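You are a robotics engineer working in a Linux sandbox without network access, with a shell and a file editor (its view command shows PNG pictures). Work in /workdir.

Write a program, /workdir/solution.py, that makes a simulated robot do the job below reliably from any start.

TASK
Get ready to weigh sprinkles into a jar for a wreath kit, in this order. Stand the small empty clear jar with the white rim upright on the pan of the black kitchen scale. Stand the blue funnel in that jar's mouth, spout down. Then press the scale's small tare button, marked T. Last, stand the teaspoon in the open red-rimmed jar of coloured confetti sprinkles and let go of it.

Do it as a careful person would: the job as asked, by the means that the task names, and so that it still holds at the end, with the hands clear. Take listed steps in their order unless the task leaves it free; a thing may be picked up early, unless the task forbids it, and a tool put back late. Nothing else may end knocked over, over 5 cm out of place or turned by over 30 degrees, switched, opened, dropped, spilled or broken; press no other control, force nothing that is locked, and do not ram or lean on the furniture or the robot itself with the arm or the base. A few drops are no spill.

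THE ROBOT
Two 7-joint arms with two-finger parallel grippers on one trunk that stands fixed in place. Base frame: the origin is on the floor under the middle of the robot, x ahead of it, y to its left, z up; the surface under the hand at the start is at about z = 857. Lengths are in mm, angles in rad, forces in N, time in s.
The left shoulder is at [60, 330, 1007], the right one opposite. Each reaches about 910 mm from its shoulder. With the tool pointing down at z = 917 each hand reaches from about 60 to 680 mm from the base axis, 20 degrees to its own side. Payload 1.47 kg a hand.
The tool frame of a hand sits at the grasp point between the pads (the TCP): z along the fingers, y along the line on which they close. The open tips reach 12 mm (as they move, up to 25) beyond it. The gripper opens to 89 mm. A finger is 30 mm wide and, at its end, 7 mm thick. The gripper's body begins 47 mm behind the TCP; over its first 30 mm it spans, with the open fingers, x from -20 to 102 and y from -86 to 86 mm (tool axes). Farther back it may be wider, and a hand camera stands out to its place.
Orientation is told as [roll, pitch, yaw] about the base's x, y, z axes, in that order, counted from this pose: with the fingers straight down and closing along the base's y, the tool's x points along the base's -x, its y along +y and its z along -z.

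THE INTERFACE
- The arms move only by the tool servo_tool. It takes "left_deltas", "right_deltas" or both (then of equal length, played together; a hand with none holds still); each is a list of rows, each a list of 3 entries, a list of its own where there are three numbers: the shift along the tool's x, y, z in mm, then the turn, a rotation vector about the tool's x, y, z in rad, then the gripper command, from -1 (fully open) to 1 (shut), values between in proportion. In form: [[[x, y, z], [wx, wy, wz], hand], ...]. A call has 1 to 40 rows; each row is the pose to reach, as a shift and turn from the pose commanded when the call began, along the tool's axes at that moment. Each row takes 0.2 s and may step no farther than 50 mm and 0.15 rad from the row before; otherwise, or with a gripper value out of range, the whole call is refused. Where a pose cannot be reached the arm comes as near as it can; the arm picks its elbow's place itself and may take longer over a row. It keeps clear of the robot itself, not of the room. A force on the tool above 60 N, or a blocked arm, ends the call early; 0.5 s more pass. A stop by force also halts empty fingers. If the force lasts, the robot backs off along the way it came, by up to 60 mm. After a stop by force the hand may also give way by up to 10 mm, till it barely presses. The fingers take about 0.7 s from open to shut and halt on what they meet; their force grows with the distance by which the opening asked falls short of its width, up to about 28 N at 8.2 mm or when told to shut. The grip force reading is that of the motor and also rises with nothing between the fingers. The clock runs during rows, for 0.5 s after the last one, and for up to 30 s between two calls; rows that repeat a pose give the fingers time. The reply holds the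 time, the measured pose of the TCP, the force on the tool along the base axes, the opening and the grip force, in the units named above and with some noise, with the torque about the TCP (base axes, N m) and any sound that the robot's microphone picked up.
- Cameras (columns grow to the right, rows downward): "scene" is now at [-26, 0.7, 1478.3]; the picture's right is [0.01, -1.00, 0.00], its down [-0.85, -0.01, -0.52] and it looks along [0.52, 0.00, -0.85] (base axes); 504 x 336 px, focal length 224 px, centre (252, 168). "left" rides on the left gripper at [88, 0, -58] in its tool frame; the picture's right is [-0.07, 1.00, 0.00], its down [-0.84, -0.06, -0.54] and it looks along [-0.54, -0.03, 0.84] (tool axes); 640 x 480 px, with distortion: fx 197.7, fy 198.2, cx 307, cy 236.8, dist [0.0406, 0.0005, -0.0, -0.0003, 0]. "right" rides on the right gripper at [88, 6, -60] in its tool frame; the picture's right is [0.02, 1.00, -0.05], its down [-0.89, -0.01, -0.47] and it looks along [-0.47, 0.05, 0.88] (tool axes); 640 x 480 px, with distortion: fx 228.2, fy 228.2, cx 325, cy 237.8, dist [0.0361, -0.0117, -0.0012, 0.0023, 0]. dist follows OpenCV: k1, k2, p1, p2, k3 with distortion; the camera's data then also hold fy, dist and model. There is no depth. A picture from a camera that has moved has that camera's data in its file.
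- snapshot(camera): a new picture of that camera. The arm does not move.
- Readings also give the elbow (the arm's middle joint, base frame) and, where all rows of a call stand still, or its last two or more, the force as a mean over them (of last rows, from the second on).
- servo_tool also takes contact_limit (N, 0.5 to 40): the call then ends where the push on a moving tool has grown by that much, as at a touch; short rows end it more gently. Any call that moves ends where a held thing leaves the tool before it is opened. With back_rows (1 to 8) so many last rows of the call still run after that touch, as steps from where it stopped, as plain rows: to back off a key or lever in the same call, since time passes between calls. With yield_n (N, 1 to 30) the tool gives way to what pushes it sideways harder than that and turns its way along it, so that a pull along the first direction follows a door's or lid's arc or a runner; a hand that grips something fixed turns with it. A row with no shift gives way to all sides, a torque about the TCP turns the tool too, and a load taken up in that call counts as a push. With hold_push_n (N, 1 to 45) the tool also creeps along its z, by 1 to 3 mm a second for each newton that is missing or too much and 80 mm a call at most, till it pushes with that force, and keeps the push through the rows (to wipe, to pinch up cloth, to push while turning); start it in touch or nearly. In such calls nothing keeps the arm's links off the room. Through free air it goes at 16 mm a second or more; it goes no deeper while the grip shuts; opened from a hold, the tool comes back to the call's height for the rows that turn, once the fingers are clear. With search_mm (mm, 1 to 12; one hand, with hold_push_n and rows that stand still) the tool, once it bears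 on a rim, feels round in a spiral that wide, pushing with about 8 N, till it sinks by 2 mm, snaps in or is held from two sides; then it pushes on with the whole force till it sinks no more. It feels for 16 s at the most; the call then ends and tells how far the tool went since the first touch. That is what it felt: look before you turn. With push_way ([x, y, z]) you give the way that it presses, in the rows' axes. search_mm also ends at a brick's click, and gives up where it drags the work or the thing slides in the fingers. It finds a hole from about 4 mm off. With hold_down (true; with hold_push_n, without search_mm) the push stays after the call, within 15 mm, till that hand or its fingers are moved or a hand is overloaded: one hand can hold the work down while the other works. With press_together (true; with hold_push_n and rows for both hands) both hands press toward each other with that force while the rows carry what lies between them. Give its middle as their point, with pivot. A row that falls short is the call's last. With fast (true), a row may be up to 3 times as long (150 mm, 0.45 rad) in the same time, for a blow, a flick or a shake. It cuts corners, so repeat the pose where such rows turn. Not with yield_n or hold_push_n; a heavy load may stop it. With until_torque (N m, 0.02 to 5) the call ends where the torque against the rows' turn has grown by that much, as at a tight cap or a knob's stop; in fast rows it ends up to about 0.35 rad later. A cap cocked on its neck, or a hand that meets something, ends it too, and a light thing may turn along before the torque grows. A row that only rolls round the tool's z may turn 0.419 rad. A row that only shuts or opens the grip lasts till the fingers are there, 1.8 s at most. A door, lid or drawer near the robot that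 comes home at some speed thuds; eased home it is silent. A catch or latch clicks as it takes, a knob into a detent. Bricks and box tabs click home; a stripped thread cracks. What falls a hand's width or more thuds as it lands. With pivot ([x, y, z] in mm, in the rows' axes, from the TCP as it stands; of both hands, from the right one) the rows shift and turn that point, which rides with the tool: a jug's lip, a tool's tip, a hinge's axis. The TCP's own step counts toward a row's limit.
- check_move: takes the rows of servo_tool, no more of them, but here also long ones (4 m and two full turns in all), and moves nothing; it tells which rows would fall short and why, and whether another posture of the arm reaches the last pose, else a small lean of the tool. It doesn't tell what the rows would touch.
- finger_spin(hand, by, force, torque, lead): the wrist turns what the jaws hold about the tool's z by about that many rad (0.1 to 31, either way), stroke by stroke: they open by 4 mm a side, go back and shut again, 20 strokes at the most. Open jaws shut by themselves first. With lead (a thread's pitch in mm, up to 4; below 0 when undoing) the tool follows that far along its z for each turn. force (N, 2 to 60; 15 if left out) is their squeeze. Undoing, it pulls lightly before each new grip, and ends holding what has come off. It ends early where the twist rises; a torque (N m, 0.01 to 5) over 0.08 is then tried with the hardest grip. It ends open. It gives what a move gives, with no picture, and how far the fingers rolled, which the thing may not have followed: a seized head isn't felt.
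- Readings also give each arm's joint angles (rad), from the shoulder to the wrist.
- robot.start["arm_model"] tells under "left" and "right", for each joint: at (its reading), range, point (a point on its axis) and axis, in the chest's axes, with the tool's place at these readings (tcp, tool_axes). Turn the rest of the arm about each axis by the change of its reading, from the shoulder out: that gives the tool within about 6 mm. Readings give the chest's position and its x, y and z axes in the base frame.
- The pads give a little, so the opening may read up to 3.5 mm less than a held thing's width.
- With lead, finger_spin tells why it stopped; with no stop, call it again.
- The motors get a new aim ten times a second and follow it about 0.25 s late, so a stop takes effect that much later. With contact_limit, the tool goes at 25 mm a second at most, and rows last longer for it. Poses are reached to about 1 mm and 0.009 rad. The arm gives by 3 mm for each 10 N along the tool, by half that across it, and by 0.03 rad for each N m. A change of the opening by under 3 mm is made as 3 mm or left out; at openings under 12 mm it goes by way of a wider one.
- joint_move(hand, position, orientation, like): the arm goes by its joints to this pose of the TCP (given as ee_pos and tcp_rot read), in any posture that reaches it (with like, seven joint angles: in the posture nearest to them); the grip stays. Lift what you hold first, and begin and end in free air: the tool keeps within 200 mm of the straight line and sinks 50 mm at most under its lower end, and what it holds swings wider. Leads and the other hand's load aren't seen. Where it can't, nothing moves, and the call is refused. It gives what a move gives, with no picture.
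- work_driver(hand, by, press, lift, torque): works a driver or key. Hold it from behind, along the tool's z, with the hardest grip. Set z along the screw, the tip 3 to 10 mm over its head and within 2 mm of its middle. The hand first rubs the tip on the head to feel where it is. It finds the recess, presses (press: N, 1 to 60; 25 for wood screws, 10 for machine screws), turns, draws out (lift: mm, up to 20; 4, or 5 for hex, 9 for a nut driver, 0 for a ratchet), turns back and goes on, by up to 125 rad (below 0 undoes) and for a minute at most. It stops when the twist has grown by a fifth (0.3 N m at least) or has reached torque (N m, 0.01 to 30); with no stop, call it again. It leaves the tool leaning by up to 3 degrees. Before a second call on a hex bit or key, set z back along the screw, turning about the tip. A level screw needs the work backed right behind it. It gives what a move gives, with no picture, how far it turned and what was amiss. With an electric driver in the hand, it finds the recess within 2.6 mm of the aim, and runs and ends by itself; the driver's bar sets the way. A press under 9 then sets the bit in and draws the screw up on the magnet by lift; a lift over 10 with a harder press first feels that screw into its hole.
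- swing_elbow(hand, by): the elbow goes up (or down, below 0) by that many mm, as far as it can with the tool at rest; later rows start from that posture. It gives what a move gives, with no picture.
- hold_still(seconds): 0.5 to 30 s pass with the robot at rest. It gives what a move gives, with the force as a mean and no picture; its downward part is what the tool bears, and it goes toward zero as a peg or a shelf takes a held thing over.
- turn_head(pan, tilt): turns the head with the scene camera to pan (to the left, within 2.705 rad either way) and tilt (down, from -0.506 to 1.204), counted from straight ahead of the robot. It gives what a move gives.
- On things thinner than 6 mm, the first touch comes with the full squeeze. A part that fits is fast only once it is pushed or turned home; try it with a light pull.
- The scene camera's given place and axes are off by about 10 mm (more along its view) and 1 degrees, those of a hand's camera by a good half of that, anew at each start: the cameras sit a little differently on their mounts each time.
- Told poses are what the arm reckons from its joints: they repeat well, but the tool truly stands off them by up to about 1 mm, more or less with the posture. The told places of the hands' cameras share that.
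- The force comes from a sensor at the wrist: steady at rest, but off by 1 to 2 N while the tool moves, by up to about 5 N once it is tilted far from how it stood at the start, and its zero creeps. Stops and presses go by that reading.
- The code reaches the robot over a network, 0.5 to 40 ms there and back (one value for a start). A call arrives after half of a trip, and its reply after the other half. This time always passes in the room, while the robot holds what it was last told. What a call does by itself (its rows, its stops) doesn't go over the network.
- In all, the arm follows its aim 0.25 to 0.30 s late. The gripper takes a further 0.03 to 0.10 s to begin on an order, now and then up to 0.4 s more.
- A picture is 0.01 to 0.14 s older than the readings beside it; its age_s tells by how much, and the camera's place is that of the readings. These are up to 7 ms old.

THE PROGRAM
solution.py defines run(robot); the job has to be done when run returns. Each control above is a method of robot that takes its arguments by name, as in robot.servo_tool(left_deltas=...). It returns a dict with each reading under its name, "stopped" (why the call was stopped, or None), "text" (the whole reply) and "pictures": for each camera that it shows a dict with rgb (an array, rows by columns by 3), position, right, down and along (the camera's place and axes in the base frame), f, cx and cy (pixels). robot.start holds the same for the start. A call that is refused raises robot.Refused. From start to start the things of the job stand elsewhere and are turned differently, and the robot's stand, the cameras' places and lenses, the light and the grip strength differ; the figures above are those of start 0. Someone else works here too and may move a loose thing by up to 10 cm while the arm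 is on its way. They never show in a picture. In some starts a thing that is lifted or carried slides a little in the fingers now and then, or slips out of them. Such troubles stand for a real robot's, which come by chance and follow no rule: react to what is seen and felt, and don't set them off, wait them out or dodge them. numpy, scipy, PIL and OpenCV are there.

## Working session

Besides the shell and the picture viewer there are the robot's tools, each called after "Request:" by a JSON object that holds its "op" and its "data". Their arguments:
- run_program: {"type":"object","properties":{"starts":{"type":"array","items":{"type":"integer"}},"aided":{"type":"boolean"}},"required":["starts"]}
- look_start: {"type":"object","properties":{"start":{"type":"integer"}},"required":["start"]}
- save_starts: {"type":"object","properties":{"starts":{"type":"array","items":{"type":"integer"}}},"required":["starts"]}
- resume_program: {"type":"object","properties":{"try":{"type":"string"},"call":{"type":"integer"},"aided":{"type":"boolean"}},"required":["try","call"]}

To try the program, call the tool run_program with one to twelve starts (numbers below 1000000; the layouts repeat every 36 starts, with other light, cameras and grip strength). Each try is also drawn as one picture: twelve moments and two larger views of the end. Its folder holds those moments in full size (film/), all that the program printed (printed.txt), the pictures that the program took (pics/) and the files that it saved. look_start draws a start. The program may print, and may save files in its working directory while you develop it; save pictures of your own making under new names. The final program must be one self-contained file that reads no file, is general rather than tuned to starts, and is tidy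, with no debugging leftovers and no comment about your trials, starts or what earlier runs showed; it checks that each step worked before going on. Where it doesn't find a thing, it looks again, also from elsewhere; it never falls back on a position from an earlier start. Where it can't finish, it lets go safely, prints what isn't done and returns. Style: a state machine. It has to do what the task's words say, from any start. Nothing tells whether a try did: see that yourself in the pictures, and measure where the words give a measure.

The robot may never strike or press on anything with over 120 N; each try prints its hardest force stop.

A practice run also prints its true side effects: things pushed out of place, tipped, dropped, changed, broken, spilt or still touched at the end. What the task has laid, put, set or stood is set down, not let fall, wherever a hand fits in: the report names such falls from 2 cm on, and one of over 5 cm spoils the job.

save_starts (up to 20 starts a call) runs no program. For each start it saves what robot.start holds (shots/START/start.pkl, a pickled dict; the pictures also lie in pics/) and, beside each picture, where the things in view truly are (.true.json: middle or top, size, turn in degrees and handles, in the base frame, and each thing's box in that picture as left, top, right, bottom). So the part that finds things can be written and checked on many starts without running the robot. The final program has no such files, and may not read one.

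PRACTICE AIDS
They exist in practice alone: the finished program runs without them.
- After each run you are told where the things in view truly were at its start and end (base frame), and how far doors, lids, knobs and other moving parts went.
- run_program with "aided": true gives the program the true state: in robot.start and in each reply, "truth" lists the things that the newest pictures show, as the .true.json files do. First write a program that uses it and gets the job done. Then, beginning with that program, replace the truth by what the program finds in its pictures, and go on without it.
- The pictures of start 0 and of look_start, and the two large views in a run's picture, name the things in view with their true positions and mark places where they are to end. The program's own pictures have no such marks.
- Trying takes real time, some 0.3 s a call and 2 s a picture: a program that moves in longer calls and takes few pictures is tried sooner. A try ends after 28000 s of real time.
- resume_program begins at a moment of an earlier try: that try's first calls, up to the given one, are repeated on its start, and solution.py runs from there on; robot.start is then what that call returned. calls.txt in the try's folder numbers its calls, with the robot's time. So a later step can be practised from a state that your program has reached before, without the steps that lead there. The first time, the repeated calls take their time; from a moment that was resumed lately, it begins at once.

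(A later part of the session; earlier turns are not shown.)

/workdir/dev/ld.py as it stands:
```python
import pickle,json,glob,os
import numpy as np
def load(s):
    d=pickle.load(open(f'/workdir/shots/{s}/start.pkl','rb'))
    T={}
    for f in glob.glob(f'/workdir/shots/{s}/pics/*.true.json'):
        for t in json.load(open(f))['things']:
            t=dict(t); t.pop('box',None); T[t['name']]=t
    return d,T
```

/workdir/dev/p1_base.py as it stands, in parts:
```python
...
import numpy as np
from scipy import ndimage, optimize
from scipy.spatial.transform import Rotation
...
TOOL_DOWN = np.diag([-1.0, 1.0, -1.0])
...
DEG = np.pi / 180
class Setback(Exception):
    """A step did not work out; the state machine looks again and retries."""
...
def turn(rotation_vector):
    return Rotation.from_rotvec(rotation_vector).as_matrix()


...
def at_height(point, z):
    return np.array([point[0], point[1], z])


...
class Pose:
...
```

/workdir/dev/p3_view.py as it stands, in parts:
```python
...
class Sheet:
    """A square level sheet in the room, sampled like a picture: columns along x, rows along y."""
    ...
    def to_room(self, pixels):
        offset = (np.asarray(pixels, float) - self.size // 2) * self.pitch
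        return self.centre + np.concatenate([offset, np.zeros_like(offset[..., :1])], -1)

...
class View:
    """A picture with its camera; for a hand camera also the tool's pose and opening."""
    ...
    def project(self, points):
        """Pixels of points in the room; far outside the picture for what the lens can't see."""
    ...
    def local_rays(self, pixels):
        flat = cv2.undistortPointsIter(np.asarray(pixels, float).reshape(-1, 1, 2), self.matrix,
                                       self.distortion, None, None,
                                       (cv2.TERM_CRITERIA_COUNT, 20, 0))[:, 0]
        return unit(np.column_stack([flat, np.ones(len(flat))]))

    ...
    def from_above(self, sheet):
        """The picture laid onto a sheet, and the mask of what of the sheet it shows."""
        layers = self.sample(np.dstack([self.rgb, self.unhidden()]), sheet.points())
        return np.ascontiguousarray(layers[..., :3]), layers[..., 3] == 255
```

Request:
{"op": "run_program", "data": {"starts": [0,1,2,3,4,5], "aided": true}}

```text
start 0: the program ran to its end; ended at 59 s after 49 calls; force stops 0; side effects: none; picture: runs/003_start0/film.png
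truly, at the start (base frame, mm): empty kit jar middle [646.0, 112.0, 888.0], turned 66.0 degrees; kitchen scale pan top [569.0, -99.0, 876.0], turned 109.0 degrees; funnel middle [314.0, -339.0, 919.0], turned 170.0 degrees; kitchen scale tare button middle [650.0, -14.0, 878.0], slid to -0.0 (shut 0.0, open 2.0); teaspoon middle [394.0, 26.0, 864.0], turned -4.0 degrees; confetti sprinkles jar middle [253.0, 432.0, 886.0], turned 138.0 degrees; kitchen scale middle [586.0, -93.0, 867.0], turned 109.0 degrees; cutting mat middle [755.0, 261.0, 857.0], turned -83.0 degrees
truly, at the end (base frame, mm): empty kit jar middle [646.0, 112.0, 888.0], turned 66.0 degrees; kitchen scale pan top [569.0, -99.0, 876.0], turned 109.0 degrees; funnel middle [314.0, -339.0, 919.0], turned 170.0 degrees; kitchen scale tare button middle [650.0, -14.0, 878.0], slid to -0.0 (shut 0.0, open 2.0); teaspoon middle [394.0, 26.0, 864.0], turned -4.0 degrees; confetti sprinkles jar middle [253.0, 432.0, 886.0], turned 138.0 degrees; kitchen scale middle [586.0, -93.0, 867.0], turned 109.0 degrees; red hat mesh square middle [656.0, -348.0, 884.0], its own corners [[520.0, -326.0, 920.0], [533.0, -405.0, 935.0], [792.0, -367.0, 937.0], [778.0, -281.0, 920.0]], 54% lying open; mesh petal middle [811.0, -20.0, 883.0], its own corners [[804.0, 58.0, 878.0], [808.0, -95.0, 888.0], [818.0, -95.0, 893.0], [811.0, 59.0, 878.0]], 61% lying open; mesh petal middle [846.0, -64.0, 886.0], its own corners [[828.0, -3.0, 888.0], [853.0, -140.0, 887.0], [866.0, -138.0, 893.0], [842.0, -1.0, 895.0]], 62% lying open; mesh petal middle [891.0, -105.0, 873.0], its own corners [[860.0, -44.0, 879.0], [915.0, -185.0, 875.0], [928.0, -180.0, 877.0], [873.0, -39.0, 883.0]], 66% lying open; left mouse button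 middle [562.0, 596.0, 883.0], slid to -0.0 (shut 0.0, open 1.0); mesh petal middle [899.0, -58.0, 889.0], its own corners [[868.0, 13.0, 889.0], [921.0, -150.0, 898.0], [935.0, -145.0, 899.0], [881.0, 17.0, 892.0]], 69% lying open; right mouse button middle [556.0, 623.0, 883.0], slid to -0.0 (shut 0.0, open 1.0); mesh petal middle [900.0, -1.0, 900.0], its own corners [[860.0, 63.0, 890.0], [935.0, -85.0, 916.0], [947.0, -79.0, 914.0], [872.0, 69.0, 893.0]], 68% lying open; computer mouse middle [587.0, 616.0, 877.0], turned -77.0 degrees
truly, parts that move: kitchen scale tare button slides from 0 (shut) to 2 (open) mm: -0 at the start, -0 to -0 on the way, -0 at the end; left mouse button slides from 0 (shut) to 1 (open) mm: -0 at the start, -0 to -0 on the way, -0 at the end; scroll wheel turns from 0 (shut) to 360 (open) degrees: 0 at the start, 0 to 0 on the way, 0 at the end; right mouse button slides from 0 (shut) to 1 (open) mm: -0 at the start, -0 to -0 on the way, -0 at the end; wire clip jaw turns from 0 (shut) to 30 (open) degrees: -0 at the start, -0 to -0 on the way, -0 at the end; wire clip jaw turns from 0 (shut) to 30 (open) degrees: -0 at the start, -0 to -0 on the way, -0 at the end; wire clip jaw turns from 0 (shut) to 30 (open) degrees: -0 at the start, -0 to -0 on the way, -0 at the end; wire clip jaw turns from 0 (shut) to 30 (open) degrees: -0 at the start, -0 to -0 on the way, -0 at the end
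right [ 380. -420. 1150.] 0.11 [-0.3  -0.59 -0.01  2.09  0.05  1.47 -0.31] [-0.29 -0.59 -0.01  2.1   0.04  1.47 -0.3 ] 3.1
left [ 562.38  180.08 1095.27] 0.21 [ 0.46 -0.21 -0.15  2.08 -0.07  0.78  0.08] [ 0.47 -0.21 -0.16  2.08 -0.07  0.78  0.09] 3.5
left [ 563.33   81.12 1048.71] 0.05 [ 0.29  0.2   0.13  1.59  0.12  1.26 -1.02] [ 0.29  0.2   0.13  1.59  0.13  1.26 -1.02] 2.0
left [ 577.86  130.94 1046.31] 0.13 [ 0.48  0.26 -0.1   1.5  -0.06  1.38  1.45] [ 0.49  0.26 -0.11  1.5  -0.06  1.38  1.45] 3.5
left [ 481.83  135.73 1007.02] 0.16 [ 0.28 -0.41  0.02  2.72 -0.72 -0.07  0.69] [ 0.28 -0.41  0.02  2.73 -0.71 -0.07  0.68] 2.3
left [ 394.38  130.15 1105.09] 0.06 [ 0.54 -0.44  0.    2.12 -0.    1.29  0.02] [ 0.56 -0.44 -0.01  2.12 -0.01  1.29  0.02] 2.2
left [601.64 128.15 943.77] 0.03 [ 0.35  0.11  0.    2.2  -0.01  0.31  0.02] [ 0.45  0.11 -0.09  2.2   0.01  0.31 -0.  ] 1.8
left [392.59   5.86 950.96] 0.04 [ 0.96  0.14 -0.11  1.9  -0.18  1.29 -0.72] [ 0.95  0.14 -0.1   1.9  -0.17  1.29 -0.72] 2.1
left [397.29  73.09 939.77] 0.09 [ 0.51 -0.24 -0.05  2.47  0.67  0.82 -1.63] [ 0.51 -0.24 -0.05  2.46  0.67  0.82 -1.62] 1.7
left [ 380.  420. 1150.] 0.04 [-0.3  -0.59 -0.01  2.09  0.05  1.47 -0.31] [-0.31 -0.59 -0.    2.09  0.05  1.48 -0.31] 1.9
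right [ 522.38 -140.08 1095.27] 0.03 [ 0.36 -0.29  0.05  2.15 -0.08  0.8   0.19] [ 0.36 -0.28  0.05  2.15 -0.09  0.8   0.2 ] 1.6
right [ 563.33   68.88 1048.71] 0.07 [ 0.53  0.51  0.14  1.17  0.05  1.35 -0.75] [ 0.53  0.51  0.14  1.17  0.05  1.35 -0.75] 1.8
right [ 577.86   19.06 1046.31] 0.58 [ 0.66  0.59 -0.05  1.   -0.06  1.56  1.66] [ 0.66  0.59 -0.05  0.99 -0.06  1.57  1.67] 3.4
right [ 489.52   -2.24 1007.02] 0.26 [ 0.43 -0.13  0.09  2.4  -1.15 -0.01  1.15] [ 0.49 -0.13  0.03  2.4  -1.15  0.    1.15] 2.6
right [ 435.85 -245.11 1129.08] 0.11 [ 0.25 -0.29 -0.02  1.88 -0.01  1.56 -0.12] [ 0.28 -0.29 -0.05  1.88 -0.02  1.56 -0.11] 2.5
right [ 314.   -242.36 1081.71] 0.03 [ 0.57 -0.58  0.03  2.24 -0.28  1.68 -0.99] [ 0.55 -0.58  0.04  2.24 -0.27  1.67 -0.99] 1.8
right [ 541.64 -109.15  972.77] 0.08 [ 0.38 -0.09  0.06  2.34 -0.11  0.37  0.17] [ 0.35 -0.09  0.09  2.34 -0.1   0.38  0.17] 2.3

start 1: the program ran to its end; ended at 62 s after 49 calls; force stops 0; side effects: none; picture: runs/003_start1/film.png
truly, at the start (base frame, mm): empty kit jar middle [702.0, 231.0, 895.0], turned 94.0 degrees; kitchen scale pan top [534.0, -205.0, 883.0], turned 87.0 degrees; funnel middle [359.0, -476.0, 926.0], turned -105.0 degrees; kitchen scale tare button middle [641.0, -156.0, 884.0], slid to -0.0 (shut 0.0, open 2.0); teaspoon middle [279.0, -62.0, 870.0], turned -71.0 degrees; confetti sprinkles jar middle [407.0, 182.0, 893.0], turned -82.0 degrees; kitchen scale middle [552.0, -206.0, 874.0], turned 87.0 degrees
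truly, at the end (base frame, mm): empty kit jar middle [706.0, 312.0, 895.0], turned 94.0 degrees; kitchen scale pan top [534.0, -205.0, 883.0], turned 87.0 degrees; funnel middle [359.0, -476.0, 926.0], turned -105.0 degrees; kitchen scale tare button middle [641.0, -156.0, 884.0], slid to -0.0 (shut 0.0, open 2.0); teaspoon middle [279.0, -62.0, 870.0], turned -71.0 degrees; confetti sprinkles jar middle [407.0, 182.0, 893.0], turned -82.0 degrees; kitchen scale middle [552.0, -206.0, 874.0], turned 87.0 degrees; red hat mesh square middle [591.0, -472.0, 890.0], its own corners [[460.0, -425.0, 926.0], [459.0, -506.0, 942.0], [721.0, -515.0, 944.0], [722.0, -428.0, 927.0]], 54% lying open; mesh petal middle [802.0, -177.0, 890.0], its own corners [[810.0, -99.0, 885.0], [786.0, -250.0, 895.0], [796.0, -252.0, 900.0], [817.0, -100.0, 885.0]], 61% lying open; mesh petal middle [829.0, -227.0, 892.0], its own corners [[823.0, -164.0, 895.0], [822.0, -303.0, 894.0], [835.0, -303.0, 900.0], [836.0, -164.0, 902.0]], 62% lying open; mesh petal middle [866.0, -275.0, 880.0], its own corners [[846.0, -210.0, 886.0], [874.0, -358.0, 882.0], [888.0, -356.0, 884.0], [860.0, -207.0, 890.0]], 66% lying open; mesh petal middle [882.0, -231.0, 896.0], its own corners [[864.0, -155.0, 896.0], [888.0, -325.0, 905.0], [901.0, -323.0, 906.0], [878.0, -154.0, 899.0]], 69% lying open; left mouse button middle [669.0, 473.0, 889.0], slid to -0.0 (shut 0.0, open 1.0); mesh petal middle [894.0, -175.0, 907.0], its own corners [[866.0, -104.0, 897.0], [913.0, -264.0, 923.0], [926.0, -260.0, 921.0], [879.0, -101.0, 900.0]], 68% lying open; right mouse button middle [668.0, 502.0, 889.0], slid to -0.0 (shut 0.0, open 1.0); computer mouse middle [697.0, 489.0, 884.0], turned -88.0 degrees
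truly, parts that move: kitchen scale tare button slides from 0 (shut) to 2 (open) mm: -0 at the start, -0 to -0 on the way, -0 at the end; wire clip jaw turns from 0 (shut) to 30 (open) degrees: -0 at the start, -0 to -0 on the way, -0 at the end; left mouse button slides from 0 (shut) to 1 (open) mm: -0 at the start, -0 to -0 on the way, -0 at the end; scroll wheel turns from 0 (shut) to 360 (open) degrees: 0 at the start, 0 to 0 on the way, 0 at the end; wire clip jaw turns from 0 (shut) to 30 (open) degrees: -0 at the start, -0 to -0 on the way, -0 at the end; wire clip jaw turns from 0 (shut) to 30 (open) degrees: -0 at the start, -0 to -0 on the way, -0 at the end; wire clip jaw turns from 0 (shut) to 30 (open) degrees: -0 at the start, -0 to -0 on the way, -0 at the end; wire clip jaw turns from 0 (shut) to 30 (open) degrees: -0 at the start, -0 to -0 on the way, -0 at the end
right [ 380. -420. 1150.] 0.15 [-0.24 -0.59 -0.05  2.09  0.02  1.47 -0.28] [-0.23 -0.59 -0.06  2.09  0.02  1.48 -0.28] 3.1
left [ 562.38  180.08 1095.27] 0.18 [ 0.28 -0.21  0.01  2.08 -0.02  0.78  0.04] [ 0.31 -0.21 -0.02  2.08 -0.02  0.78  0.05] 3.6
left [ 563.33   81.12 1048.71] 0.04 [ 0.29  0.2   0.13  1.59  0.12  1.26 -1.02] [ 0.28  0.2   0.14  1.59  0.12  1.25 -1.01] 1.9
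left [ 577.86  130.94 1046.31] 0.13 [ 0.48  0.26 -0.1   1.5  -0.06  1.38  1.45] [ 0.48  0.26 -0.09  1.5  -0.07  1.38  1.45] 3.5
left [ 481.83  135.73 1007.02] 0.16 [ 0.28 -0.41  0.03  2.72 -0.72 -0.07  0.7 ] [ 0.28 -0.41  0.02  2.72 -0.76 -0.06  0.73] 2.3
left [ 394.38  130.15 1105.09] 0.07 [ 0.54 -0.44  0.    2.12 -0.    1.29  0.02] [ 0.55 -0.44 -0.01  2.12 -0.01  1.29  0.02] 2.3
left [657.64 247.15 950.77] 0.05 [ 0.21  0.18 -0.09  2.07  0.33  0.4  -0.49] [ 0.26  0.18 -0.14  2.07  0.36  0.4  -0.51] 1.8
left [259.91 -68.57 956.96] 0.07 [ 1.29 -0.07 -0.07  2.17 -0.31  1.06 -1.43] [ 1.2  -0.07  0.02  2.17 -0.3   1.05 -1.44] 2.7
left [323.64 -46.63 945.77] 0.05 [ 0.73  0.17  0.01  1.93  0.47  1.34 -2.25] [ 0.76  0.16 -0.02  1.93  0.47  1.34 -2.25] 2.4
left [ 380.  420. 1150.] 0.1 [-0.3  -0.59 -0.01  2.09  0.05  1.47 -0.31] [-0.3  -0.59 -0.01  2.1   0.04  1.47 -0.3 ] 2.9
right [ 522.38 -140.08 1095.27] 0.02 [ 0.36 -0.29  0.05  2.15 -0.08  0.8   0.19] [ 0.34 -0.29  0.07  2.15 -0.07  0.79  0.18] 2.3
right [ 563.33   68.88 1048.71] 0.07 [ 0.53  0.5   0.14  1.17  0.05  1.35 -0.75] [ 0.53  0.5   0.15  1.17  0.05  1.34 -0.75] 1.8
right [ 577.86   19.06 1046.31] 0.57 [ 0.66  0.59 -0.05  1.   -0.06  1.56  1.66] [ 0.68  0.59 -0.09  1.   -0.04  1.56  1.66] 4.2
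right [ 489.52   -2.24 1007.02] 0.26 [ 0.43 -0.13  0.09  2.4  -1.14 -0.01  1.15] [ 0.48 -0.12  0.04  2.4  -1.16 -0.01  1.16] 2.5
right [ 435.85 -245.11 1129.08] 0.11 [ 0.25 -0.29 -0.02  1.88 -0.01  1.56 -0.12] [ 0.26 -0.29 -0.03  1.87 -0.01  1.56 -0.12] 2.5
right [ 359.   -379.36 1088.71] 0.06 [ 0.17 -0.6  -0.04  2.26 -0.37  1.53 -1.41] [ 0.18 -0.61 -0.05  2.26 -0.37  1.54 -1.4 ] 2.2
right [ 507.64 -222.15  979.77] 0.07 [ 0.23 -0.34 -0.    2.56  0.15  0.41 -0.25] [ 0.21 -0.34  0.02  2.55  0.16  0.41 -0.25] 2.1

start 2: the program ran to its end; ended at 60 s after 49 calls; force stops 0; side effects: none; picture: runs/003_start2/film.png
truly, at the start (base frame, mm): empty kit jar middle [648.0, 120.0, 894.0], turned -90.0 degrees; kitchen scale pan top [598.0, -230.0, 882.0], turned -105.0 degrees; funnel middle [408.0, -381.0, 925.0], turned 84.0 degrees; kitchen scale tare button middle [483.0, -257.0, 883.0], slid to -0.0 (shut 0.0, open 2.0); teaspoon middle [341.0, 34.0, 869.0], turned -62.0 degrees; confetti sprinkles jar middle [434.0, 228.0, 892.0], turned -51.0 degrees; kitchen scale middle [581.0, -225.0, 873.0], turned -105.0 degrees
truly, at the end (base frame, mm): empty kit jar middle [695.0, 189.0, 894.0], turned -89.0 degrees; kitchen scale pan top [598.0, -230.0, 882.0], turned -105.0 degrees; funnel middle [408.0, -381.0, 925.0], turned 84.0 degrees; kitchen scale tare button middle [483.0, -257.0, 883.0], slid to -0.0 (shut 0.0, open 2.0); teaspoon middle [341.0, 34.0, 869.0], turned -62.0 degrees; confetti sprinkles jar middle [434.0, 228.0, 892.0], turned -51.0 degrees; kitchen scale middle [581.0, -225.0, 873.0], turned -105.0 degrees; red hat mesh square middle [599.0, -475.0, 889.0], its own corners [[470.0, -422.0, 925.0], [466.0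, -503.0, 940.0], [727.0, -524.0, 943.0], [732.0, -437.0, 926.0]], 54% lying open; mesh petal middle [823.0, -190.0, 888.0], its own corners [[834.0, -112.0, 884.0], [804.0, -263.0, 893.0], [813.0, -265.0, 899.0], [841.0, -114.0, 884.0]], 61% lying open; mesh petal middle [848.0, -241.0, 891.0], its own corners [[844.0, -178.0, 894.0], [837.0, -317.0, 893.0], [850.0, -318.0, 899.0], [858.0, -179.0, 901.0]], 62% lying open; mesh petal middle [882.0, -291.0, 879.0], its own corners [[866.0, -225.0, 885.0], [887.0, -374.0, 881.0], [901.0, -373.0, 883.0], [879.0, -223.0, 889.0]], 66% lying open; mesh petal middle [900.0, -248.0, 895.0], its own corners [[886.0, -171.0, 894.0], [902.0, -342.0, 904.0], [915.0, -340.0, 905.0], [900.0, -170.0, 898.0]], 69% lying open; mesh petal middle [915.0, -192.0, 906.0], its own corners [[890.0, -120.0, 896.0], [930.0, -282.0, 921.0], [943.0, -279.0, 920.0], [903.0, -117.0, 899.0]], 68% lying open; mesh petal middle [938.0, -283.0, 878.0], its own corners [[910.0, -212.0, 884.0], [957.0, -373.0, 882.0], [970.0, -370.0, 882.0], [923.0, -209.0, 886.0]], 68% lying open; mesh square middle [620.0, -654.0, 889.0], its own corners [[488.0, -610.0, 925.0], [489.0, -690.0, 940.0], [751.0, -694.0, 943.0], [750.0, -606.0, 926.0]], 54% lying open; left mouse button middle [720.0, 466.0, 888.0], slid to -0.0 (shut 0.0, open 1.0)
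truly, parts that move: kitchen scale tare button slides from 0 (shut) to 2 (open) mm: -0 at the start, -0 to -0 on the way, -0 at the end; wire clip jaw turns from 0 (shut) to 30 (open) degrees: -0 at the start, -0 to -0 on the way, -0 at the end; left mouse button slides from 0 (shut) to 1 (open) mm: -0 at the start, -0 to -0 on the way, -0 at the end; scroll wheel turns from 0 (shut) to 360 (open) degrees: 0 at the start, 0 to 0 on the way, 0 at the end; right mouse button slides from 0 (shut) to 1 (open) mm: -0 at the start, -0 to -0 on the way, -0 at the end; wire clip jaw turns from 0 (shut) to 30 (open) degrees: -0 at the start, -0 to -0 on the way, -0 at the end; wire clip jaw turns from 0 (shut) to 30 (open) degrees: -0 at the start, -0 to -0 on the way, -0 at the end; wire clip jaw turns from 0 (shut) to 30 (open) degrees: -0 at the start, -0 to -0 on the way, -0 at the end
right [ 380. -420. 1150.] 0.14 [-0.24 -0.59 -0.05  2.09  0.02  1.47 -0.28] [-0.23 -0.59 -0.06  2.09  0.02  1.48 -0.28] 3.2
left [ 562.38  180.08 1095.27] 0.16 [ 0.28 -0.21  0.01  2.08 -0.02  0.78  0.04] [ 0.28 -0.21  0.01  2.08 -0.02  0.78  0.04] 3.6
left [ 563.33   81.12 1048.71] 0.04 [ 0.29  0.21  0.13  1.59  0.12  1.26 -1.02] [ 0.35  0.2   0.06  1.58  0.14  1.26 -1.03] 2.0
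left [ 577.86  130.94 1046.31] 0.13 [ 0.48  0.26 -0.1   1.5  -0.06  1.38  1.45] [ 0.54  0.26 -0.16  1.5  -0.04  1.37  1.44] 3.5
left [ 481.83  135.73 1007.02] 0.16 [ 0.28 -0.4   0.03  2.72 -0.72 -0.07  0.69] [ 0.28 -0.41  0.03  2.73 -0.69 -0.07  0.67] 2.4
left [ 394.38  130.15 1105.09] 0.06 [ 0.54 -0.44  0.    2.12 -0.    1.29  0.02] [ 0.56 -0.44 -0.02  2.12 -0.01  1.29  0.02] 2.3
left [603.64 136.15 949.77] 0.03 [ 0.35  0.09 -0.    2.2   0.01  0.33 -0.02] [ 0.41  0.09 -0.07  2.2   0.03  0.32 -0.03] 1.9
left [323.17  24.52 955.96] 0.08 [ 0.81 -0.23  0.17  2.34 -0.26  1.02 -1.54] [ 0.8  -0.23  0.18  2.34 -0.26  1.02 -1.55] 2.5
left [382.68  56.16 944.77] 0.05 [ 0.47  0.09  0.    2.02  0.43  1.37 -2.34] [ 0.6   0.08 -0.13  2.03  0.44  1.37 -2.34] 1.7
left [ 380.  420. 1150.] 0.1 [-0.3  -0.59 -0.01  2.09  0.05  1.47 -0.31] [-0.29 -0.59 -0.01  2.09  0.05  1.48 -0.3 ] 2.9
right [ 522.38 -140.08 1095.27] 0.02 [ 0.36 -0.29  0.05  2.15 -0.08  0.79  0.19] [ 0.34 -0.28  0.07  2.15 -0.08  0.8   0.19] 1.5
right [ 563.33   68.88 1048.71] 0.07 [ 0.53  0.51  0.14  1.17  0.05  1.34 -0.75] [ 0.52  0.51  0.16  1.16  0.04  1.35 -0.75] 2.0
right [ 577.86   19.06 1046.31] 0.57 [ 0.66  0.59 -0.05  1.   -0.06  1.56  1.66] [ 0.68  0.59 -0.1   1.01 -0.04  1.55  1.65] 3.4
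right [ 489.52   -2.24 1007.02] 0.26 [ 0.43 -0.13  0.09  2.4  -1.15 -0.01  1.15] [ 0.49 -0.13  0.03  2.4  -1.16 -0.01  1.16] 2.6
right [ 435.85 -245.11 1129.08] 0.12 [ 0.25 -0.29 -0.02  1.88 -0.01  1.56 -0.12] [ 0.25 -0.3  -0.02  1.88 -0.01  1.55 -0.12] 2.6
right [ 408.   -284.36 1087.71] 0.04 [ 0.33 -0.36  0.02  2.07 -0.32  1.56 -1.2 ] [ 0.34 -0.36  0.01  2.07 -0.33  1.55 -1.19] 2.0
right [ 536.64 -241.15  978.77] 0.07 [ 0.24 -0.25 -0.07  2.47  0.18  0.4  -0.33] [ 0.23 -0.25 -0.06  2.47  0.19  0.41 -0.34] 2.2

start 3: the program ran to its end; ended at 60 s after 49 calls; force stops 0; side effects: none; picture: runs/003_start3/film.png
truly, at the start (base frame, mm): empty kit jar middle [645.0, 249.0, 893.0], turned 20.0 degrees; kitchen scale pan top [581.0, -96.0, 881.0], turned 33.0 degrees; funnel middle [378.0, -165.0, 923.0], turned -109.0 degrees; kitchen scale tare button middle [684.0, -154.0, 882.0], slid to -0.0 (shut 0.0, open 2.0); teaspoon middle [363.0, 230.0, 868.0], turned 76.0 degrees; confetti sprinkles jar middle [282.0, 280.0, 891.0], turned 84.0 degrees; kitchen scale middle [591.0, -112.0, 872.0], turned 33.0 degrees
truly, at the end (base frame, mm): empty kit jar middle [645.0, 249.0, 893.0], turned 20.0 degrees; kitchen scale pan top [581.0, -96.0, 881.0], turned 33.0 degrees; funnel middle [378.0, -165.0, 923.0], turned -109.0 degrees; kitchen scale tare button middle [684.0, -154.0, 882.0], slid to -0.0 (shut 0.0, open 2.0); teaspoon middle [363.0, 230.0, 868.0], turned 76.0 degrees; confetti sprinkles jar middle [282.0, 280.0, 891.0], turned 84.0 degrees; kitchen scale middle [591.0, -112.0, 872.0], turned 33.0 degrees; red hat mesh square middle [632.0, -361.0, 888.0], its own corners [[500.0, -319.0, 924.0], [503.0, -400.0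, 939.0], [765.0, -399.0, 941.0], [762.0, -312.0, 925.0]], 54% lying open; mesh petal middle [831.0, -58.0, 887.0], its own corners [[835.0, 21.0, 882.0], [818.0, -132.0, 892.0], [828.0, -133.0, 897.0], [843.0, 20.0, 882.0]], 61% lying open; mesh petal middle [861.0, -106.0, 890.0], its own corners [[851.0, -43.0, 892.0], [856.0, -182.0, 891.0], [870.0, -182.0, 898.0], [865.0, -43.0, 899.0]], 62% lying open; mesh petal middle [899.0, -153.0, 877.0], its own corners [[877.0, -88.0, 884.0], [911.0, -235.0, 879.0], [925.0, -233.0, 882.0], [890.0, -85.0, 887.0]], 66% lying open; mesh petal middle [913.0, -108.0, 893.0], its own corners [[892.0, -33.0, 893.0], [923.0, -201.0, 902.0], [936.0, -199.0, 904.0], [906.0, -31.0, 896.0]], 69% lying open; mesh petal middle [923.0, -51.0, 904.0], its own corners [[892.0, 18.0, 895.0], [946.0, -140.0, 920.0], [958.0, -135.0, 918.0], [904.0, 22.0, 897.0]], 68% lying open; mesh petal middle [954.0, -140.0, 876.0], its own corners [[920.0, -72.0, 883.0], [980.0, -228.0, 880.0], [993.0, -223.0, 880.0], [933.0, -67.0, 885.0]], 68% lying open; left mouse button middle [671.0, 587.0, 887.0], slid to -0.0 (shut 0.0, open 1.0); mesh square middle [669.0, -537.0, 888.0], its own corners [[534.0, -505.0, 924.0], [542.0, -585.0, 939.0], [803.0, -565.0, 941.0], [795.0, -478.0, 925.0]], 54% lying open
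truly, parts that move: kitchen scale tare button slides from 0 (shut) to 2 (open) mm: -0 at the start, -0 to -0 on the way, -0 at the end; wire clip jaw turns from 0 (shut) to 30 (open) degrees: -0 at the start, -0 to -0 on the way, -0 at the end; wire clip jaw turns from 0 (shut) to 30 (open) degrees: -0 at the start, -0 to -0 on the way, -0 at the end; wire clip jaw turns from 0 (shut) to 30 (open) degrees: -0 at the start, -0 to -0 on the way, -0 at the end; left mouse button slides from 0 (shut) to 1 (open) mm: -0 at the start, -0 to -0 on the way, -0 at the end; scroll wheel turns from 0 (shut) to 360 (open) degrees: 0 at the start, 0 to 0 on the way, 0 at the end; wire clip jaw turns from 0 (shut) to 30 (open) degrees: -0 at the start, -0 to -0 on the way, -0 at the end; wire clip jaw turns from 0 (shut) to 30 (open) degrees: -0 at the start, -0 to -0 on the way, -0 at the end
right [ 380. -420. 1150.] 0.13 [-0.24 -0.59 -0.05  2.09  0.02  1.47 -0.28] [-0.23 -0.59 -0.05  2.1   0.02  1.47 -0.28] 3.2
left [ 562.38  180.08 1095.27] 0.17 [ 0.28 -0.21  0.01  2.08 -0.02  0.78  0.04] [ 0.3  -0.2  -0.01  2.07 -0.02  0.79  0.04] 3.4
left [ 563.33   81.12 1048.71] 0.04 [ 0.29  0.2   0.13  1.59  0.12  1.26 -1.02] [ 0.28  0.21  0.14  1.58  0.12  1.26 -1.01] 1.9
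left [ 577.86  130.94 1046.31] 0.13 [ 0.48  0.26 -0.1   1.5  -0.06  1.38  1.45] [ 0.48  0.26 -0.09  1.5  -0.07  1.38  1.45] 3.5
left [ 481.83  135.73 1007.02] 0.16 [ 0.28 -0.41  0.02  2.72 -0.72 -0.07  0.69] [ 0.3  -0.41 -0.    2.72 -0.73 -0.06  0.7 ] 2.4
left [ 394.38  130.15 1105.09] 0.07 [ 0.54 -0.44  0.    2.12 -0.    1.29  0.02] [ 0.55 -0.44 -0.01  2.12 -0.    1.29  0.02] 2.3
left [600.64 265.15 948.77] 0.05 [ 0.09  0.    0.02  2.3   0.35  0.35 -0.54] [ 0.15  0.   -0.04  2.29  0.36  0.35 -0.55] 1.8
left [382.59 225.11 954.96] 0.03 [ 0.3  -0.21  0.01  2.27  0.02  1.35  0.05] [ 0.29 -0.21  0.01  2.27  0.02  1.35  0.05] 1.9
left [317.19 241.42 943.77] 10.73 [ 0.91 -1.43 -0.57  3.07 -0.9   1.08  0.73] [ 0.86 -1.41 -0.53  3.08 -0.85  1.03  0.69] 2.1
left [ 380.  420. 1150.] 0.07 [ 0.02 -0.61 -0.21  2.09 -0.09  1.48 -0.16] [ 0.01 -0.61 -0.21  2.09 -0.09  1.48 -0.17] 1.9
right [ 522.38 -140.08 1095.27] 0.02 [ 0.36 -0.29  0.05  2.15 -0.08  0.8   0.19] [ 0.34 -0.28  0.07  2.15 -0.07  0.8   0.19] 1.5
right [ 563.33   68.88 1048.71] 0.07 [ 0.53  0.51  0.14  1.17  0.05  1.35 -0.75] [ 0.53  0.5   0.14  1.17  0.05  1.34 -0.75] 2.6
right [ 577.86   19.06 1046.31] 0.58 [ 0.66  0.59 -0.05  1.   -0.06  1.56  1.66] [ 0.67  0.59 -0.07  1.   -0.05  1.56  1.66] 3.5
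right [ 489.52   -2.24 1007.02] 0.26 [ 0.43 -0.13  0.09  2.4  -1.14 -0.01  1.15] [ 0.48 -0.13  0.04  2.4  -1.15 -0.01  1.15] 2.5
right [ 435.85 -245.11 1129.08] 0.11 [ 0.25 -0.29 -0.02  1.88 -0.01  1.56 -0.12] [ 0.27 -0.29 -0.04  1.87 -0.02  1.56 -0.12] 3.3
right [ 378.    -68.36 1085.71] 0.03 [ 0.92 -0.02 -0.09  1.71 -0.24  1.71 -0.74] [ 0.86 -0.02 -0.03  1.71 -0.23  1.71 -0.74] 1.7
right [ 546.64 -128.15  977.77] 0.08 [ 0.37 -0.11  0.03  2.34 -0.05  0.38  0.09] [ 0.4  -0.11 -0.01  2.35 -0.06  0.38  0.09] 2.4

start 4: the program ran to its end; ended at 61 s after 49 calls; force stops 0; side effects: none; picture: runs/003_start4/film.png
truly, at the start (base frame, mm): empty kit jar middle [493.0, 116.0, 886.0], turned 156.0 degrees; kitchen scale pan top [556.0, -41.0, 874.0], turned -7.0 degrees; funnel middle [342.0, -263.0, 917.0], turned 109.0 degrees; kitchen scale tare button middle [597.0, -152.0, 875.0], slid to -0.0 (shut 0.0, open 2.0); teaspoon middle [244.0, 217.0, 861.0], turned 95.0 degrees; confetti sprinkles jar middle [308.0, 411.0, 884.0], turned -144.0 degrees; kitchen scale middle [554.0, -59.0, 865.0], turned -7.0 degrees; red hat mesh square middle [634.0, -319.0, 881.0], its own corners [[498.0, -296.0, 917.0], [511.0, -376.0, 932.0], [771.0, -338.0, 935.0], [756.0, -252.0, 918.0]], 54% lying open
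truly, at the end (base frame, mm): empty kit jar middle [493.0, 116.0, 886.0], turned 156.0 degrees; kitchen scale pan top [556.0, -41.0, 874.0], turned -7.0 degrees; funnel middle [342.0, -263.0, 917.0], turned 109.0 degrees; kitchen scale tare button middle [597.0, -152.0, 875.0], slid to -0.0 (shut 0.0, open 2.0); teaspoon middle [244.0, 217.0, 861.0], turned 95.0 degrees; confetti sprinkles jar middle [308.0, 411.0, 884.0], turned -144.0 degrees; kitchen scale middle [554.0, -59.0, 865.0], turned -7.0 degrees; red hat mesh square middle [634.0, -319.0, 881.0], its own corners [[498.0, -296.0, 917.0], [511.0, -376.0, 932.0], [771.0, -338.0, 935.0], [756.0, -252.0, 918.0]], 54% lying open; mesh petal middle [789.0, 9.0, 880.0], its own corners [[782.0, 88.0, 876.0], [787.0, -66.0, 885.0], [796.0, -66.0, 891.0], [790.0, 88.0, 876.0]], 61% lying open; mesh petal middle [825.0, -34.0, 883.0], its own corners [[807.0, 26.0, 886.0], [831.0, -111.0, 885.0], [845.0, -109.0, 891.0], [820.0, 28.0, 893.0]], 62% lying open; left mouse button middle [541.0, 625.0, 880.0], slid to -0.0 (shut 0.0, open 1.0); mesh petal middle [870.0, -76.0, 871.0], its own corners [[838.0, -15.0, 877.0], [893.0, -156.0, 873.0], [906.0, -151.0, 875.0], [851.0, -10.0, 881.0]], 66% lying open; mesh petal middle [877.0, -29.0, 887.0], its own corners [[846.0, 42.0, 886.0], [900.0, -120.0, 896.0], [913.0, -116.0, 897.0], [859.0, 46.0, 890.0]], 69% lying open; right mouse button middle [535.0, 653.0, 880.0], slid to -0.0 (shut 0.0, open 1.0); mesh petal middle [879.0, 29.0, 898.0], its own corners [[838.0, 93.0, 888.0], [914.0, -56.0, 913.0], [926.0, -50.0, 912.0], [850.0, 98.0, 891.0]], 68% lying open; computer mouse middle [566.0, 645.0, 875.0], turned -77.0 degrees
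truly, parts that move: kitchen scale tare button slides from 0 (shut) to 2 (open) mm: -0 at the start, -0 to -0 on the way, -0 at the end; left mouse button slides from 0 (shut) to 1 (open) mm: -0 at the start, -0 to -0 on the way, -0 at the end; wire clip jaw turns from 0 (shut) to 30 (open) degrees: -0 at the start, -0 to -0 on the way, -0 at the end; right mouse button slides from 0 (shut) to 1 (open) mm: -0 at the start, -0 to -0 on the way, -0 at the end; wire clip jaw turns from 0 (shut) to 30 (open) degrees: -0 at the start, -0 to -0 on the way, -0 at the end; wire clip jaw turns from 0 (shut) to 30 (open) degrees: -0 at the start, -0 to -0 on the way, -0 at the end; wire clip jaw turns from 0 (shut) to 30 (open) degrees: -0 at the start, -0 to -0 on the way, -0 at the end
right [ 380. -420. 1150.] 0.13 [-0.24 -0.59 -0.05  2.09  0.02  1.47 -0.28] [-0.23 -0.59 -0.06  2.09  0.02  1.48 -0.27] 3.2
left [ 562.38  180.08 1095.27] 0.16 [ 0.28 -0.21  0.01  2.08 -0.02  0.78  0.04] [ 0.28 -0.21  0.01  2.08 -0.01  0.78  0.03] 3.6
left [ 563.33   81.12 1048.71] 0.04 [ 0.29  0.2   0.13  1.59  0.12  1.26 -1.02] [ 0.35  0.2   0.06  1.59  0.14  1.26 -1.02] 2.0
left [ 577.86  130.94 1046.31] 0.13 [ 0.48  0.26 -0.1   1.5  -0.06  1.38  1.45] [ 0.47  0.26 -0.08  1.5  -0.07  1.38  1.46] 3.5
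left [ 481.83  135.73 1007.02] 0.16 [ 0.28 -0.41  0.03  2.72 -0.72 -0.07  0.7 ] [ 0.29 -0.41  0.02  2.73 -0.7  -0.06  0.67] 2.4
left [ 394.38  130.15 1105.09] 0.06 [ 0.54 -0.44  0.    2.12 -0.    1.29  0.02] [ 0.54 -0.44  0.    2.12 -0.    1.29  0.02] 2.3
left [448.64 132.15 941.77] 0.03 [ 0.42 -0.35  0.06  2.69 -0.15  0.29  0.27] [ 0.41 -0.35  0.07  2.69 -0.15  0.29  0.26] 1.9
left [264.12 218.76 947.96] 0.03 [ 0.38 -0.63  0.    2.62  0.12  1.38  0.43] [ 0.39 -0.63 -0.01  2.63  0.12  1.38  0.43] 2.0
left [196.97 212.89 936.77] 10.98 [ 1.67 -1.52 -0.15  3.07 -0.66  1.68  1.72] [ 1.76 -1.54 -0.2   3.07 -0.71  1.74  1.78] 2.4
left [ 380.  420. 1150.] 0.17 [ 0.02 -0.61 -0.21  2.09 -0.09  1.48 -0.16] [ 0.02 -0.61 -0.21  2.09 -0.09  1.48 -0.17] 2.9
right [ 522.38 -140.08 1095.27] 0.02 [ 0.36 -0.29  0.05  2.15 -0.08  0.79  0.19] [ 0.36 -0.29  0.05  2.15 -0.09  0.8   0.2 ] 1.6
right [ 563.33   68.88 1048.71] 0.07 [ 0.53  0.5   0.14  1.17  0.05  1.34 -0.75] [ 0.53  0.51  0.14  1.16  0.05  1.35 -0.75] 2.1
right [ 577.86   19.06 1046.31] 0.56 [ 0.66  0.59 -0.05  1.   -0.06  1.56  1.66] [ 0.68  0.58 -0.09  1.01 -0.04  1.55  1.66] 3.5
right [ 489.52   -2.24 1007.02] 0.26 [ 0.42 -0.13  0.09  2.4  -1.15 -0.01  1.15] [ 0.48 -0.13  0.04  2.4  -1.15  0.    1.15] 2.6
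right [ 435.85 -245.11 1129.08] 0.11 [ 0.25 -0.29 -0.02  1.88 -0.01  1.56 -0.12] [ 0.25 -0.29 -0.02  1.88 -0.01  1.55 -0.12] 2.6
right [ 342.   -166.36 1079.71] 0.02 [ 0.62 -0.34  0.09  2.06 -0.24  1.65 -0.87] [ 0.59 -0.34  0.11  2.06 -0.23  1.65 -0.87] 1.6
right [509.64 -75.15 970.77] 0.08 [ 0.52 -0.13  0.01  2.38 -0.23  0.38  0.37] [ 0.46 -0.13  0.07  2.38 -0.23  0.38  0.36] 2.3

start 5: the program ran to its end; ended at 60 s after 49 calls; force stops 0; side effects: none; picture: runs/003_start5/film.png
truly, at the start (base frame, mm): empty kit jar middle [545.0, 239.0, 898.0], turned 125.0 degrees; kitchen scale pan top [529.0, -192.0, 886.0], turned 12.0 degrees; funnel middle [242.0, -399.0, 928.0], turned 175.0 degrees; kitchen scale tare button middle [605.0, -282.0, 887.0], slid to -0.0 (shut 0.0, open 2.0); teaspoon middle [236.0, 18.0, 873.0], turned 72.0 degrees; confetti sprinkles jar middle [277.0, 138.0, 896.0], turned -74.0 degrees; kitchen scale middle [533.0, -209.0, 877.0], turned 12.0 degrees
truly, at the end (base frame, mm): empty kit jar middle [545.0, 239.0, 898.0], turned 125.0 degrees; kitchen scale pan top [529.0, -192.0, 886.0], turned 12.0 degrees; funnel middle [242.0, -399.0, 928.0], turned 175.0 degrees; kitchen scale tare button middle [605.0, -282.0, 887.0], slid to -0.0 (shut 0.0, open 2.0); teaspoon middle [236.0, 18.0, 873.0], turned 72.0 degrees; confetti sprinkles jar middle [277.0, 138.0, 896.0], turned -74.0 degrees; kitchen scale middle [533.0, -209.0, 877.0], turned 12.0 degrees; red hat mesh square middle [569.0, -456.0, 893.0], its own corners [[437.0, -413.0, 929.0], [438.0, -494.0, 944.0], [700.0, -495.0, 946.0], [699.0, -408.0, 930.0]], 54% lying open; mesh petal middle [770.0, -154.0, 892.0], its own corners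 [[775.0, -76.0, 887.0], [757.0, -228.0, 897.0], [766.0, -230.0, 902.0], [782.0, -77.0, 887.0]], 61% lying open; mesh petal middle [799.0, -203.0, 895.0], its own corners [[790.0, -140.0, 897.0], [794.0, -279.0, 896.0], [808.0, -279.0, 903.0], [804.0, -140.0, 904.0]], 62% lying open; left mouse button middle [616.0, 492.0, 892.0], slid to -0.0 (shut 0.0, open 1.0); right mouse button middle [614.0, 520.0, 892.0], slid to -0.0 (shut 0.0, open 1.0); mesh petal middle [837.0, -250.0, 882.0], its own corners [[815.0, -185.0, 889.0], [848.0, -333.0, 884.0], [862.0, -330.0, 887.0], [829.0, -183.0, 892.0]], 66% lying open; mesh petal middle [852.0, -205.0, 898.0], its own corners [[831.0, -130.0, 898.0], [860.0, -299.0, 907.0], [874.0, -297.0, 909.0], [845.0, -128.0, 901.0]], 69% lying open; mesh petal middle [862.0, -149.0, 909.0], its own corners [[831.0, -79.0, 900.0], [884.0, -237.0, 925.0], [896.0, -233.0, 923.0], [844.0, -75.0, 902.0]], 68% lying open; computer mouse middle [643.0, 508.0, 886.0], turned -86.0 degrees
truly, parts that move: kitchen scale tare button slides from 0 (shut) to 2 (open) mm: -0 at the start, -0 to -0 on the way, -0 at the end; wire clip jaw turns from 0 (shut) to 30 (open) degrees: -0 at the start, -0 to -0 on the way, -0 at the end; wire clip jaw turns from 0 (shut) to 30 (open) degrees: -0 at the start, -0 to -0 on the way, -0 at the end; wire clip jaw turns from 0 (shut) to 30 (open) degrees: -0 at the start, -0 to -0 on the way, -0 at the end; left mouse button slides from 0 (shut) to 1 (open) mm: -0 at the start, -0 to -0 on the way, -0 at the end; scroll wheel turns from 0 (shut) to 360 (open) degrees: 0 at the start, 0 to 0 on the way, 0 at the end; wire clip jaw turns from 0 (shut) to 30 (open) degrees: -0 at the start, -0 to -0 on the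 way, -0 at the end; wire clip jaw turns from 0 (shut) to 30 (open) degrees: -0 at the start, -0 to -0 on the way, -0 at the end
right [ 380. -420. 1150.] 0.14 [-0.24 -0.59 -0.05  2.09  0.02  1.47 -0.28] [-0.24 -0.59 -0.04  2.09  0.02  1.48 -0.28] 3.1
left [ 562.38  180.08 1095.27] 0.16 [ 0.28 -0.21  0.01  2.08 -0.02  0.78  0.04] [ 0.31 -0.21 -0.01  2.08 -0.03  0.78  0.05] 3.6
left [ 563.33   81.12 1048.71] 0.04 [ 0.29  0.2   0.13  1.59  0.12  1.26 -1.02] [ 0.28  0.21  0.14  1.58  0.12  1.26 -1.01] 2.0
left [ 577.86  130.94 1046.31] 0.13 [ 0.48  0.26 -0.1   1.5  -0.06  1.38  1.45] [ 0.48  0.26 -0.09  1.5  -0.06  1.38  1.45] 3.5
left [ 481.83  135.73 1007.02] 0.16 [ 0.28 -0.41  0.02  2.72 -0.72 -0.07  0.69] [ 0.27 -0.41  0.03  2.72 -0.74 -0.07  0.72] 2.3
left [ 394.38  130.15 1105.09] 0.07 [ 0.54 -0.44  0.    2.12 -0.    1.29  0.02] [ 0.56 -0.44 -0.01  2.12 -0.01  1.29  0.03] 2.3
left [500.64 255.15 953.77] 0.04 [ 0.23 -0.34 -0.08  2.63  0.22  0.34 -0.38] [ 0.24 -0.34 -0.09  2.63  0.21  0.35 -0.38] 1.8
left [255.21  11.76 959.96] 0.05 [ 0.84 -0.14  0.08  2.19  0.17  1.31  0.55] [ 0.79 -0.15  0.14  2.2   0.17  1.31  0.55] 2.0
left [191.1   32.59 948.77] 0.35 [ 1.91 -0.75 -0.43  2.76 -0.91  1.1   1.69] [ 1.82 -0.73 -0.36  2.77 -0.86  1.06  1.65] 2.0
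left [ 380.  420. 1150.] 0.14 [ 0.02 -0.61 -0.21  2.09 -0.09  1.48 -0.16] [ 0.01 -0.61 -0.21  2.09 -0.09  1.48 -0.17] 2.8
right [ 522.38 -140.08 1095.27] 0.02 [ 0.36 -0.29  0.05  2.15 -0.08  0.8   0.19] [ 0.34 -0.28  0.07  2.14 -0.07  0.81  0.18] 1.5
right [ 563.33   68.88 1048.71] 0.07 [ 0.53  0.51  0.14  1.17  0.05  1.35 -0.75] [ 0.53  0.5   0.15  1.17  0.04  1.34 -0.75] 1.8
right [ 577.86   19.06 1046.31] 0.57 [ 0.66  0.59 -0.05  1.   -0.06  1.56  1.66] [ 0.67  0.58 -0.07  1.02 -0.05  1.55  1.66] 3.5
right [ 489.52   -2.24 1007.02] 0.26 [ 0.43 -0.13  0.09  2.4  -1.15 -0.01  1.15] [ 0.49 -0.13  0.03  2.4  -1.16 -0.01  1.15] 2.5
right [ 435.85 -245.11 1129.08] 0.11 [ 0.25 -0.29 -0.02  1.88 -0.01  1.56 -0.12] [ 0.25 -0.29 -0.02  1.88 -0.    1.56 -0.12] 2.5
right [ 242.   -302.36 1090.71] 0.04 [ 0.51 -0.9   0.04  2.39 -0.28  1.82 -1.09] [ 0.51 -0.9   0.04  2.39 -0.28  1.82 -1.09] 1.8
right [ 488.64 -225.15  982.77] 0.07 [ 0.24 -0.42 -0.01  2.61  0.13  0.43 -0.23] [ 0.24 -0.42 -0.02  2.61  0.13  0.43 -0.22] 2.4
```

```bash
cd /workdir; cat > dev/p4_calib.py <<'E'


def grey(rgb):
    return rgb.astype(np.float32).mean(-1)


def blur(image, sigma):
    return cv2.GaussianBlur(image, (0, 0), sigma)


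def disc(radius):
    return cv2.getStructuringElement(cv2.MORPH_ELLIPSE, (2 * int(round(radius)) + 1,) * 2)


def table_features(view, level):
    """SIFT features of the table seen from above: their places, camera rays and descriptors."""
    sheet = Sheet(at_height(view.camera.p, level), 380, 1.0)
    rgb, seen = view.from_above(sheet)
    mask = cv2.erode(seen.astype(np.uint8), disc(6))
    sift = cv2.SIFT_create(nfeatures=2500, contrastThreshold=0.015)
    keys, descriptors = sift.detectAndCompute(grey(rgb).astype(np.uint8), mask)
    if len(keys) < 20:
        raise Setback("a picture shows too little of the table")
    places = sheet.to_room([key.pt for key in keys])
    return places, view.local_rays(view.project(places)), descriptors


def matched_rays(views, level):
    """For features that two views share: the views' numbers and the rays in each camera."""
    features = [table_features(view, level) for view in views]
    pairs, rays = [], []
    for i, j in itertools.combinations(range(len(views)), 2):
        (places_i, rays_i, marks_i), (places_j, rays_j, marks_j) = features[i], features[j]
        near = spatial.distance.cdist(places_i, places_j) < 45
        for found in cv2.BFMatcher().knnMatch(marks_i, marks_j, 2, near.astype(np.uint8)):
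            if len(found) == 2 and found[0].distance < min(0.65 * found[1].distance, 220):
                pairs.append((i, j))
                rays.append((rays_i[found[0].queryIdx], rays_j[found[0].trainIdx]))
    return np.array(pairs), np.array(rays)


def calibrate(views, level):
    """The error of a hand camera's mount and the mat's height, from views of the mat."""
    pairs, rays = matched_rays(views, level)
    if len(pairs) < 60:
        raise Setback("the pictures of the mat share too few features")
    places = np.array([view.told.p for view in views])[pairs]
    axes = np.array([view.told.R for view in views])[pairs]

    def gaps(guess):
        origins = places + axes @ guess[:3]
        ways = np.einsum("nkij,nkj->nki", axes, rays @ turn(guess[3:6]).T)
        hits = origins + ways * (guess[6] - origins[..., 2:]) / ways[..., 2:]
        return (hits[:, 0] - hits[:, 1])[:, :2]

    expected = np.array([0, 0, 0, 0, 0, 0, level])
    spread = np.array([5, 5, 5, 0.01, 0.01, 0.01, 20])
    guess = expected
    for tolerance in (6.0, 2.0, 0.8):
        guess = optimize.least_squares(
            lambda g: np.concatenate([gaps(g).ravel(), (g - expected) / spread]),
            guess, x_scale=spread, loss="cauchy", f_scale=tolerance).x
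    if (np.linalg.norm(gaps(guess), axis=1) < 1.5).sum() < 40:
        raise Setback("the pictures of the mat do not agree")
    return guess[:6], float(guess[6])
E
sed -i 's/from scipy import ndimage, optimize/from scipy import ndimage, optimize, spatial/' dev/p1_base.py
cat > dev/env.py <<'E'
import sys,time,pickle,glob,json; sys.path.insert(0,'/workdir/dev')
for _f in sorted(glob.glob('/workdir/dev/p[0-9]*.py')): exec(compile(open(_f).read(),_f,'exec'))
np.set_printoptions(precision=1,suppress=True,linewidth=170)
from ld import load
def getlog(run): return pickle.load(open(f'/workdir/runs/{run}/log.pkl','rb'))
def mkview(e,m=None): return View(e['picture'],e['mount'] if m is None else m,Pose(e['p'],e['R']),e['width'])
def truth(e): return {t['name']:t for t in e['truth'] or []}
def show(ims,out='/workdir/pics/a.png',cols=3,w=None):
    ims=[np.dstack([i]*3) if i.ndim==2 else i for i in ims]
    ims=[np.clip(i,0,255).astype(np.uint8) for i in ims]
    if w: ims=[cv2.resize(i,(w,int(i.shape[0]*w/i.shape[1])),interpolation=cv2.INTER_AREA if w<i.shape[1] else cv2.INTER_CUBIC) for i in ims]
    h=max(i.shape[0] for i in ims); w=max(i.shape[1] for i in ims)
    o=np.zeros((h*((len(ims)+cols-1)//cols),w*cols,3),np.uint8)
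    for k,i in enumerate(ims): o[k//cols*h:k//cols*h+i.shape[0],k%cols*w:k%cols*w+i.shape[1]]=i
    cv2.imwrite(out,o[...,::-1])
E
cat > dev/t2.py <<'E'
exec(open('/workdir/dev/env.py').read())
cal={}
for s in range(6):
    log=getlog(f'003_start{s}'); d,T=load(s); z=T['kitchen scale']['foot_top_z'][0]
    for side,idx in(('left',range(0,5)),('right',range(8,13))):
        V=[mkview(log[i]) for i in idx]
        v0=View(d['pictures'][side],np.zeros(6),Pose(np.array(d[side+'_ee_pos']),TOOL_DOWN),89)
        t=time.time(); m,lv=calibrate(V[:4],857); t=time.time()-t
        m2,lv2=calibrate(V+[v0],857)
        print(s,side,m[:3],m[3:]/DEG,round(lv-z,1),'|',m2[:3],m2[3:]/DEG,round(lv2-z,1),len(matched_rays(V[:4],857)[0]),round(t,1))
        cal[s,side]=(m2,lv2)
pickle.dump(cal,open('/workdir/dev/cal003.pkl','wb'))
E
python3 dev/t2.py
```

```text
0 left [ -2.   -3.4 -10.8] [ 0.1 -0.1 -0. ] 0.8 | [ -1.8  -3.5 -12.1] [ 0.1 -0.2  0.2] 0.8 854 0.7
0 right [-0.3  3.3  7.7] [ 0.3 -0.3  0.4] 0.5 | [-0.4  3.6  7.9] [ 0.3 -0.2  0.3] 0.5 774 0.7
1 left [-2.7 -4.8 -1. ] [-0.5  0.2 -0.3] 0.3 | [-2.3 -4.8 -1.9] [-0.5  0.1 -0.1] 0.2 911 0.7
1 right [-0.2  4.9 -6.9] [ 0.4  0.6 -0.4] -0.3 | [-0.1  5.  -6.9] [ 0.4  0.5 -0.4] -0.3 1255 0.7
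2 left [-6.   2.6 -1.5] [-0.4  0.8  0.1] 0.0 | [-6.   2.7 -2.5] [-0.4  0.7  0.1] -0.0 1237 0.7
2 right [-2.1  4.1  5.5] [-0.1  0.1 -0.4] 0.5 | [-2.   4.4  5.3] [-0.1  0.1 -0.4] 0.6 1104 0.7
3 left [ 1.4 -0.7  8.8] [-0.7  0.3 -1. ] -0.6 | [ 1.5 -0.7  8.2] [-0.7  0.2 -0.9] -0.6 718 0.7
3 right [ -4.5   1.1 -10.1] [ 0.3 -0.4 -0. ] 0.6 | [ -4.5   0.8 -10.2] [ 0.3 -0.4 -0. ] 0.5 866 0.7
4 left [ 2.2 -0.7  5. ] [-0.1  0.2  0. ] 1.3 | [ 2.2 -0.6  4.6] [-0.1  0.2  0.2] 1.1 848 0.7
4 right [-0.8 -2.5  9.8] [ 0.3 -0.  -0.1] 0.6 | [-0.7 -2.7  9.4] [ 0.3 -0.  -0.1] 0.7 457 0.7
5 left [ 4.1  4.8 -3.4] [-0.5  0.2 -0.6] 0.5 | [ 5.1  5.2 -4.6] [-0.4  0.  -0.3] 0.5 1342 0.8
5 right [-2.4 -0.6  5.1] [-0.1 -1.   0.1] -3.5 | [-2.3 -0.3  4.3] [-0.1 -0.9  0.1] -3.1 1359 0.7
```

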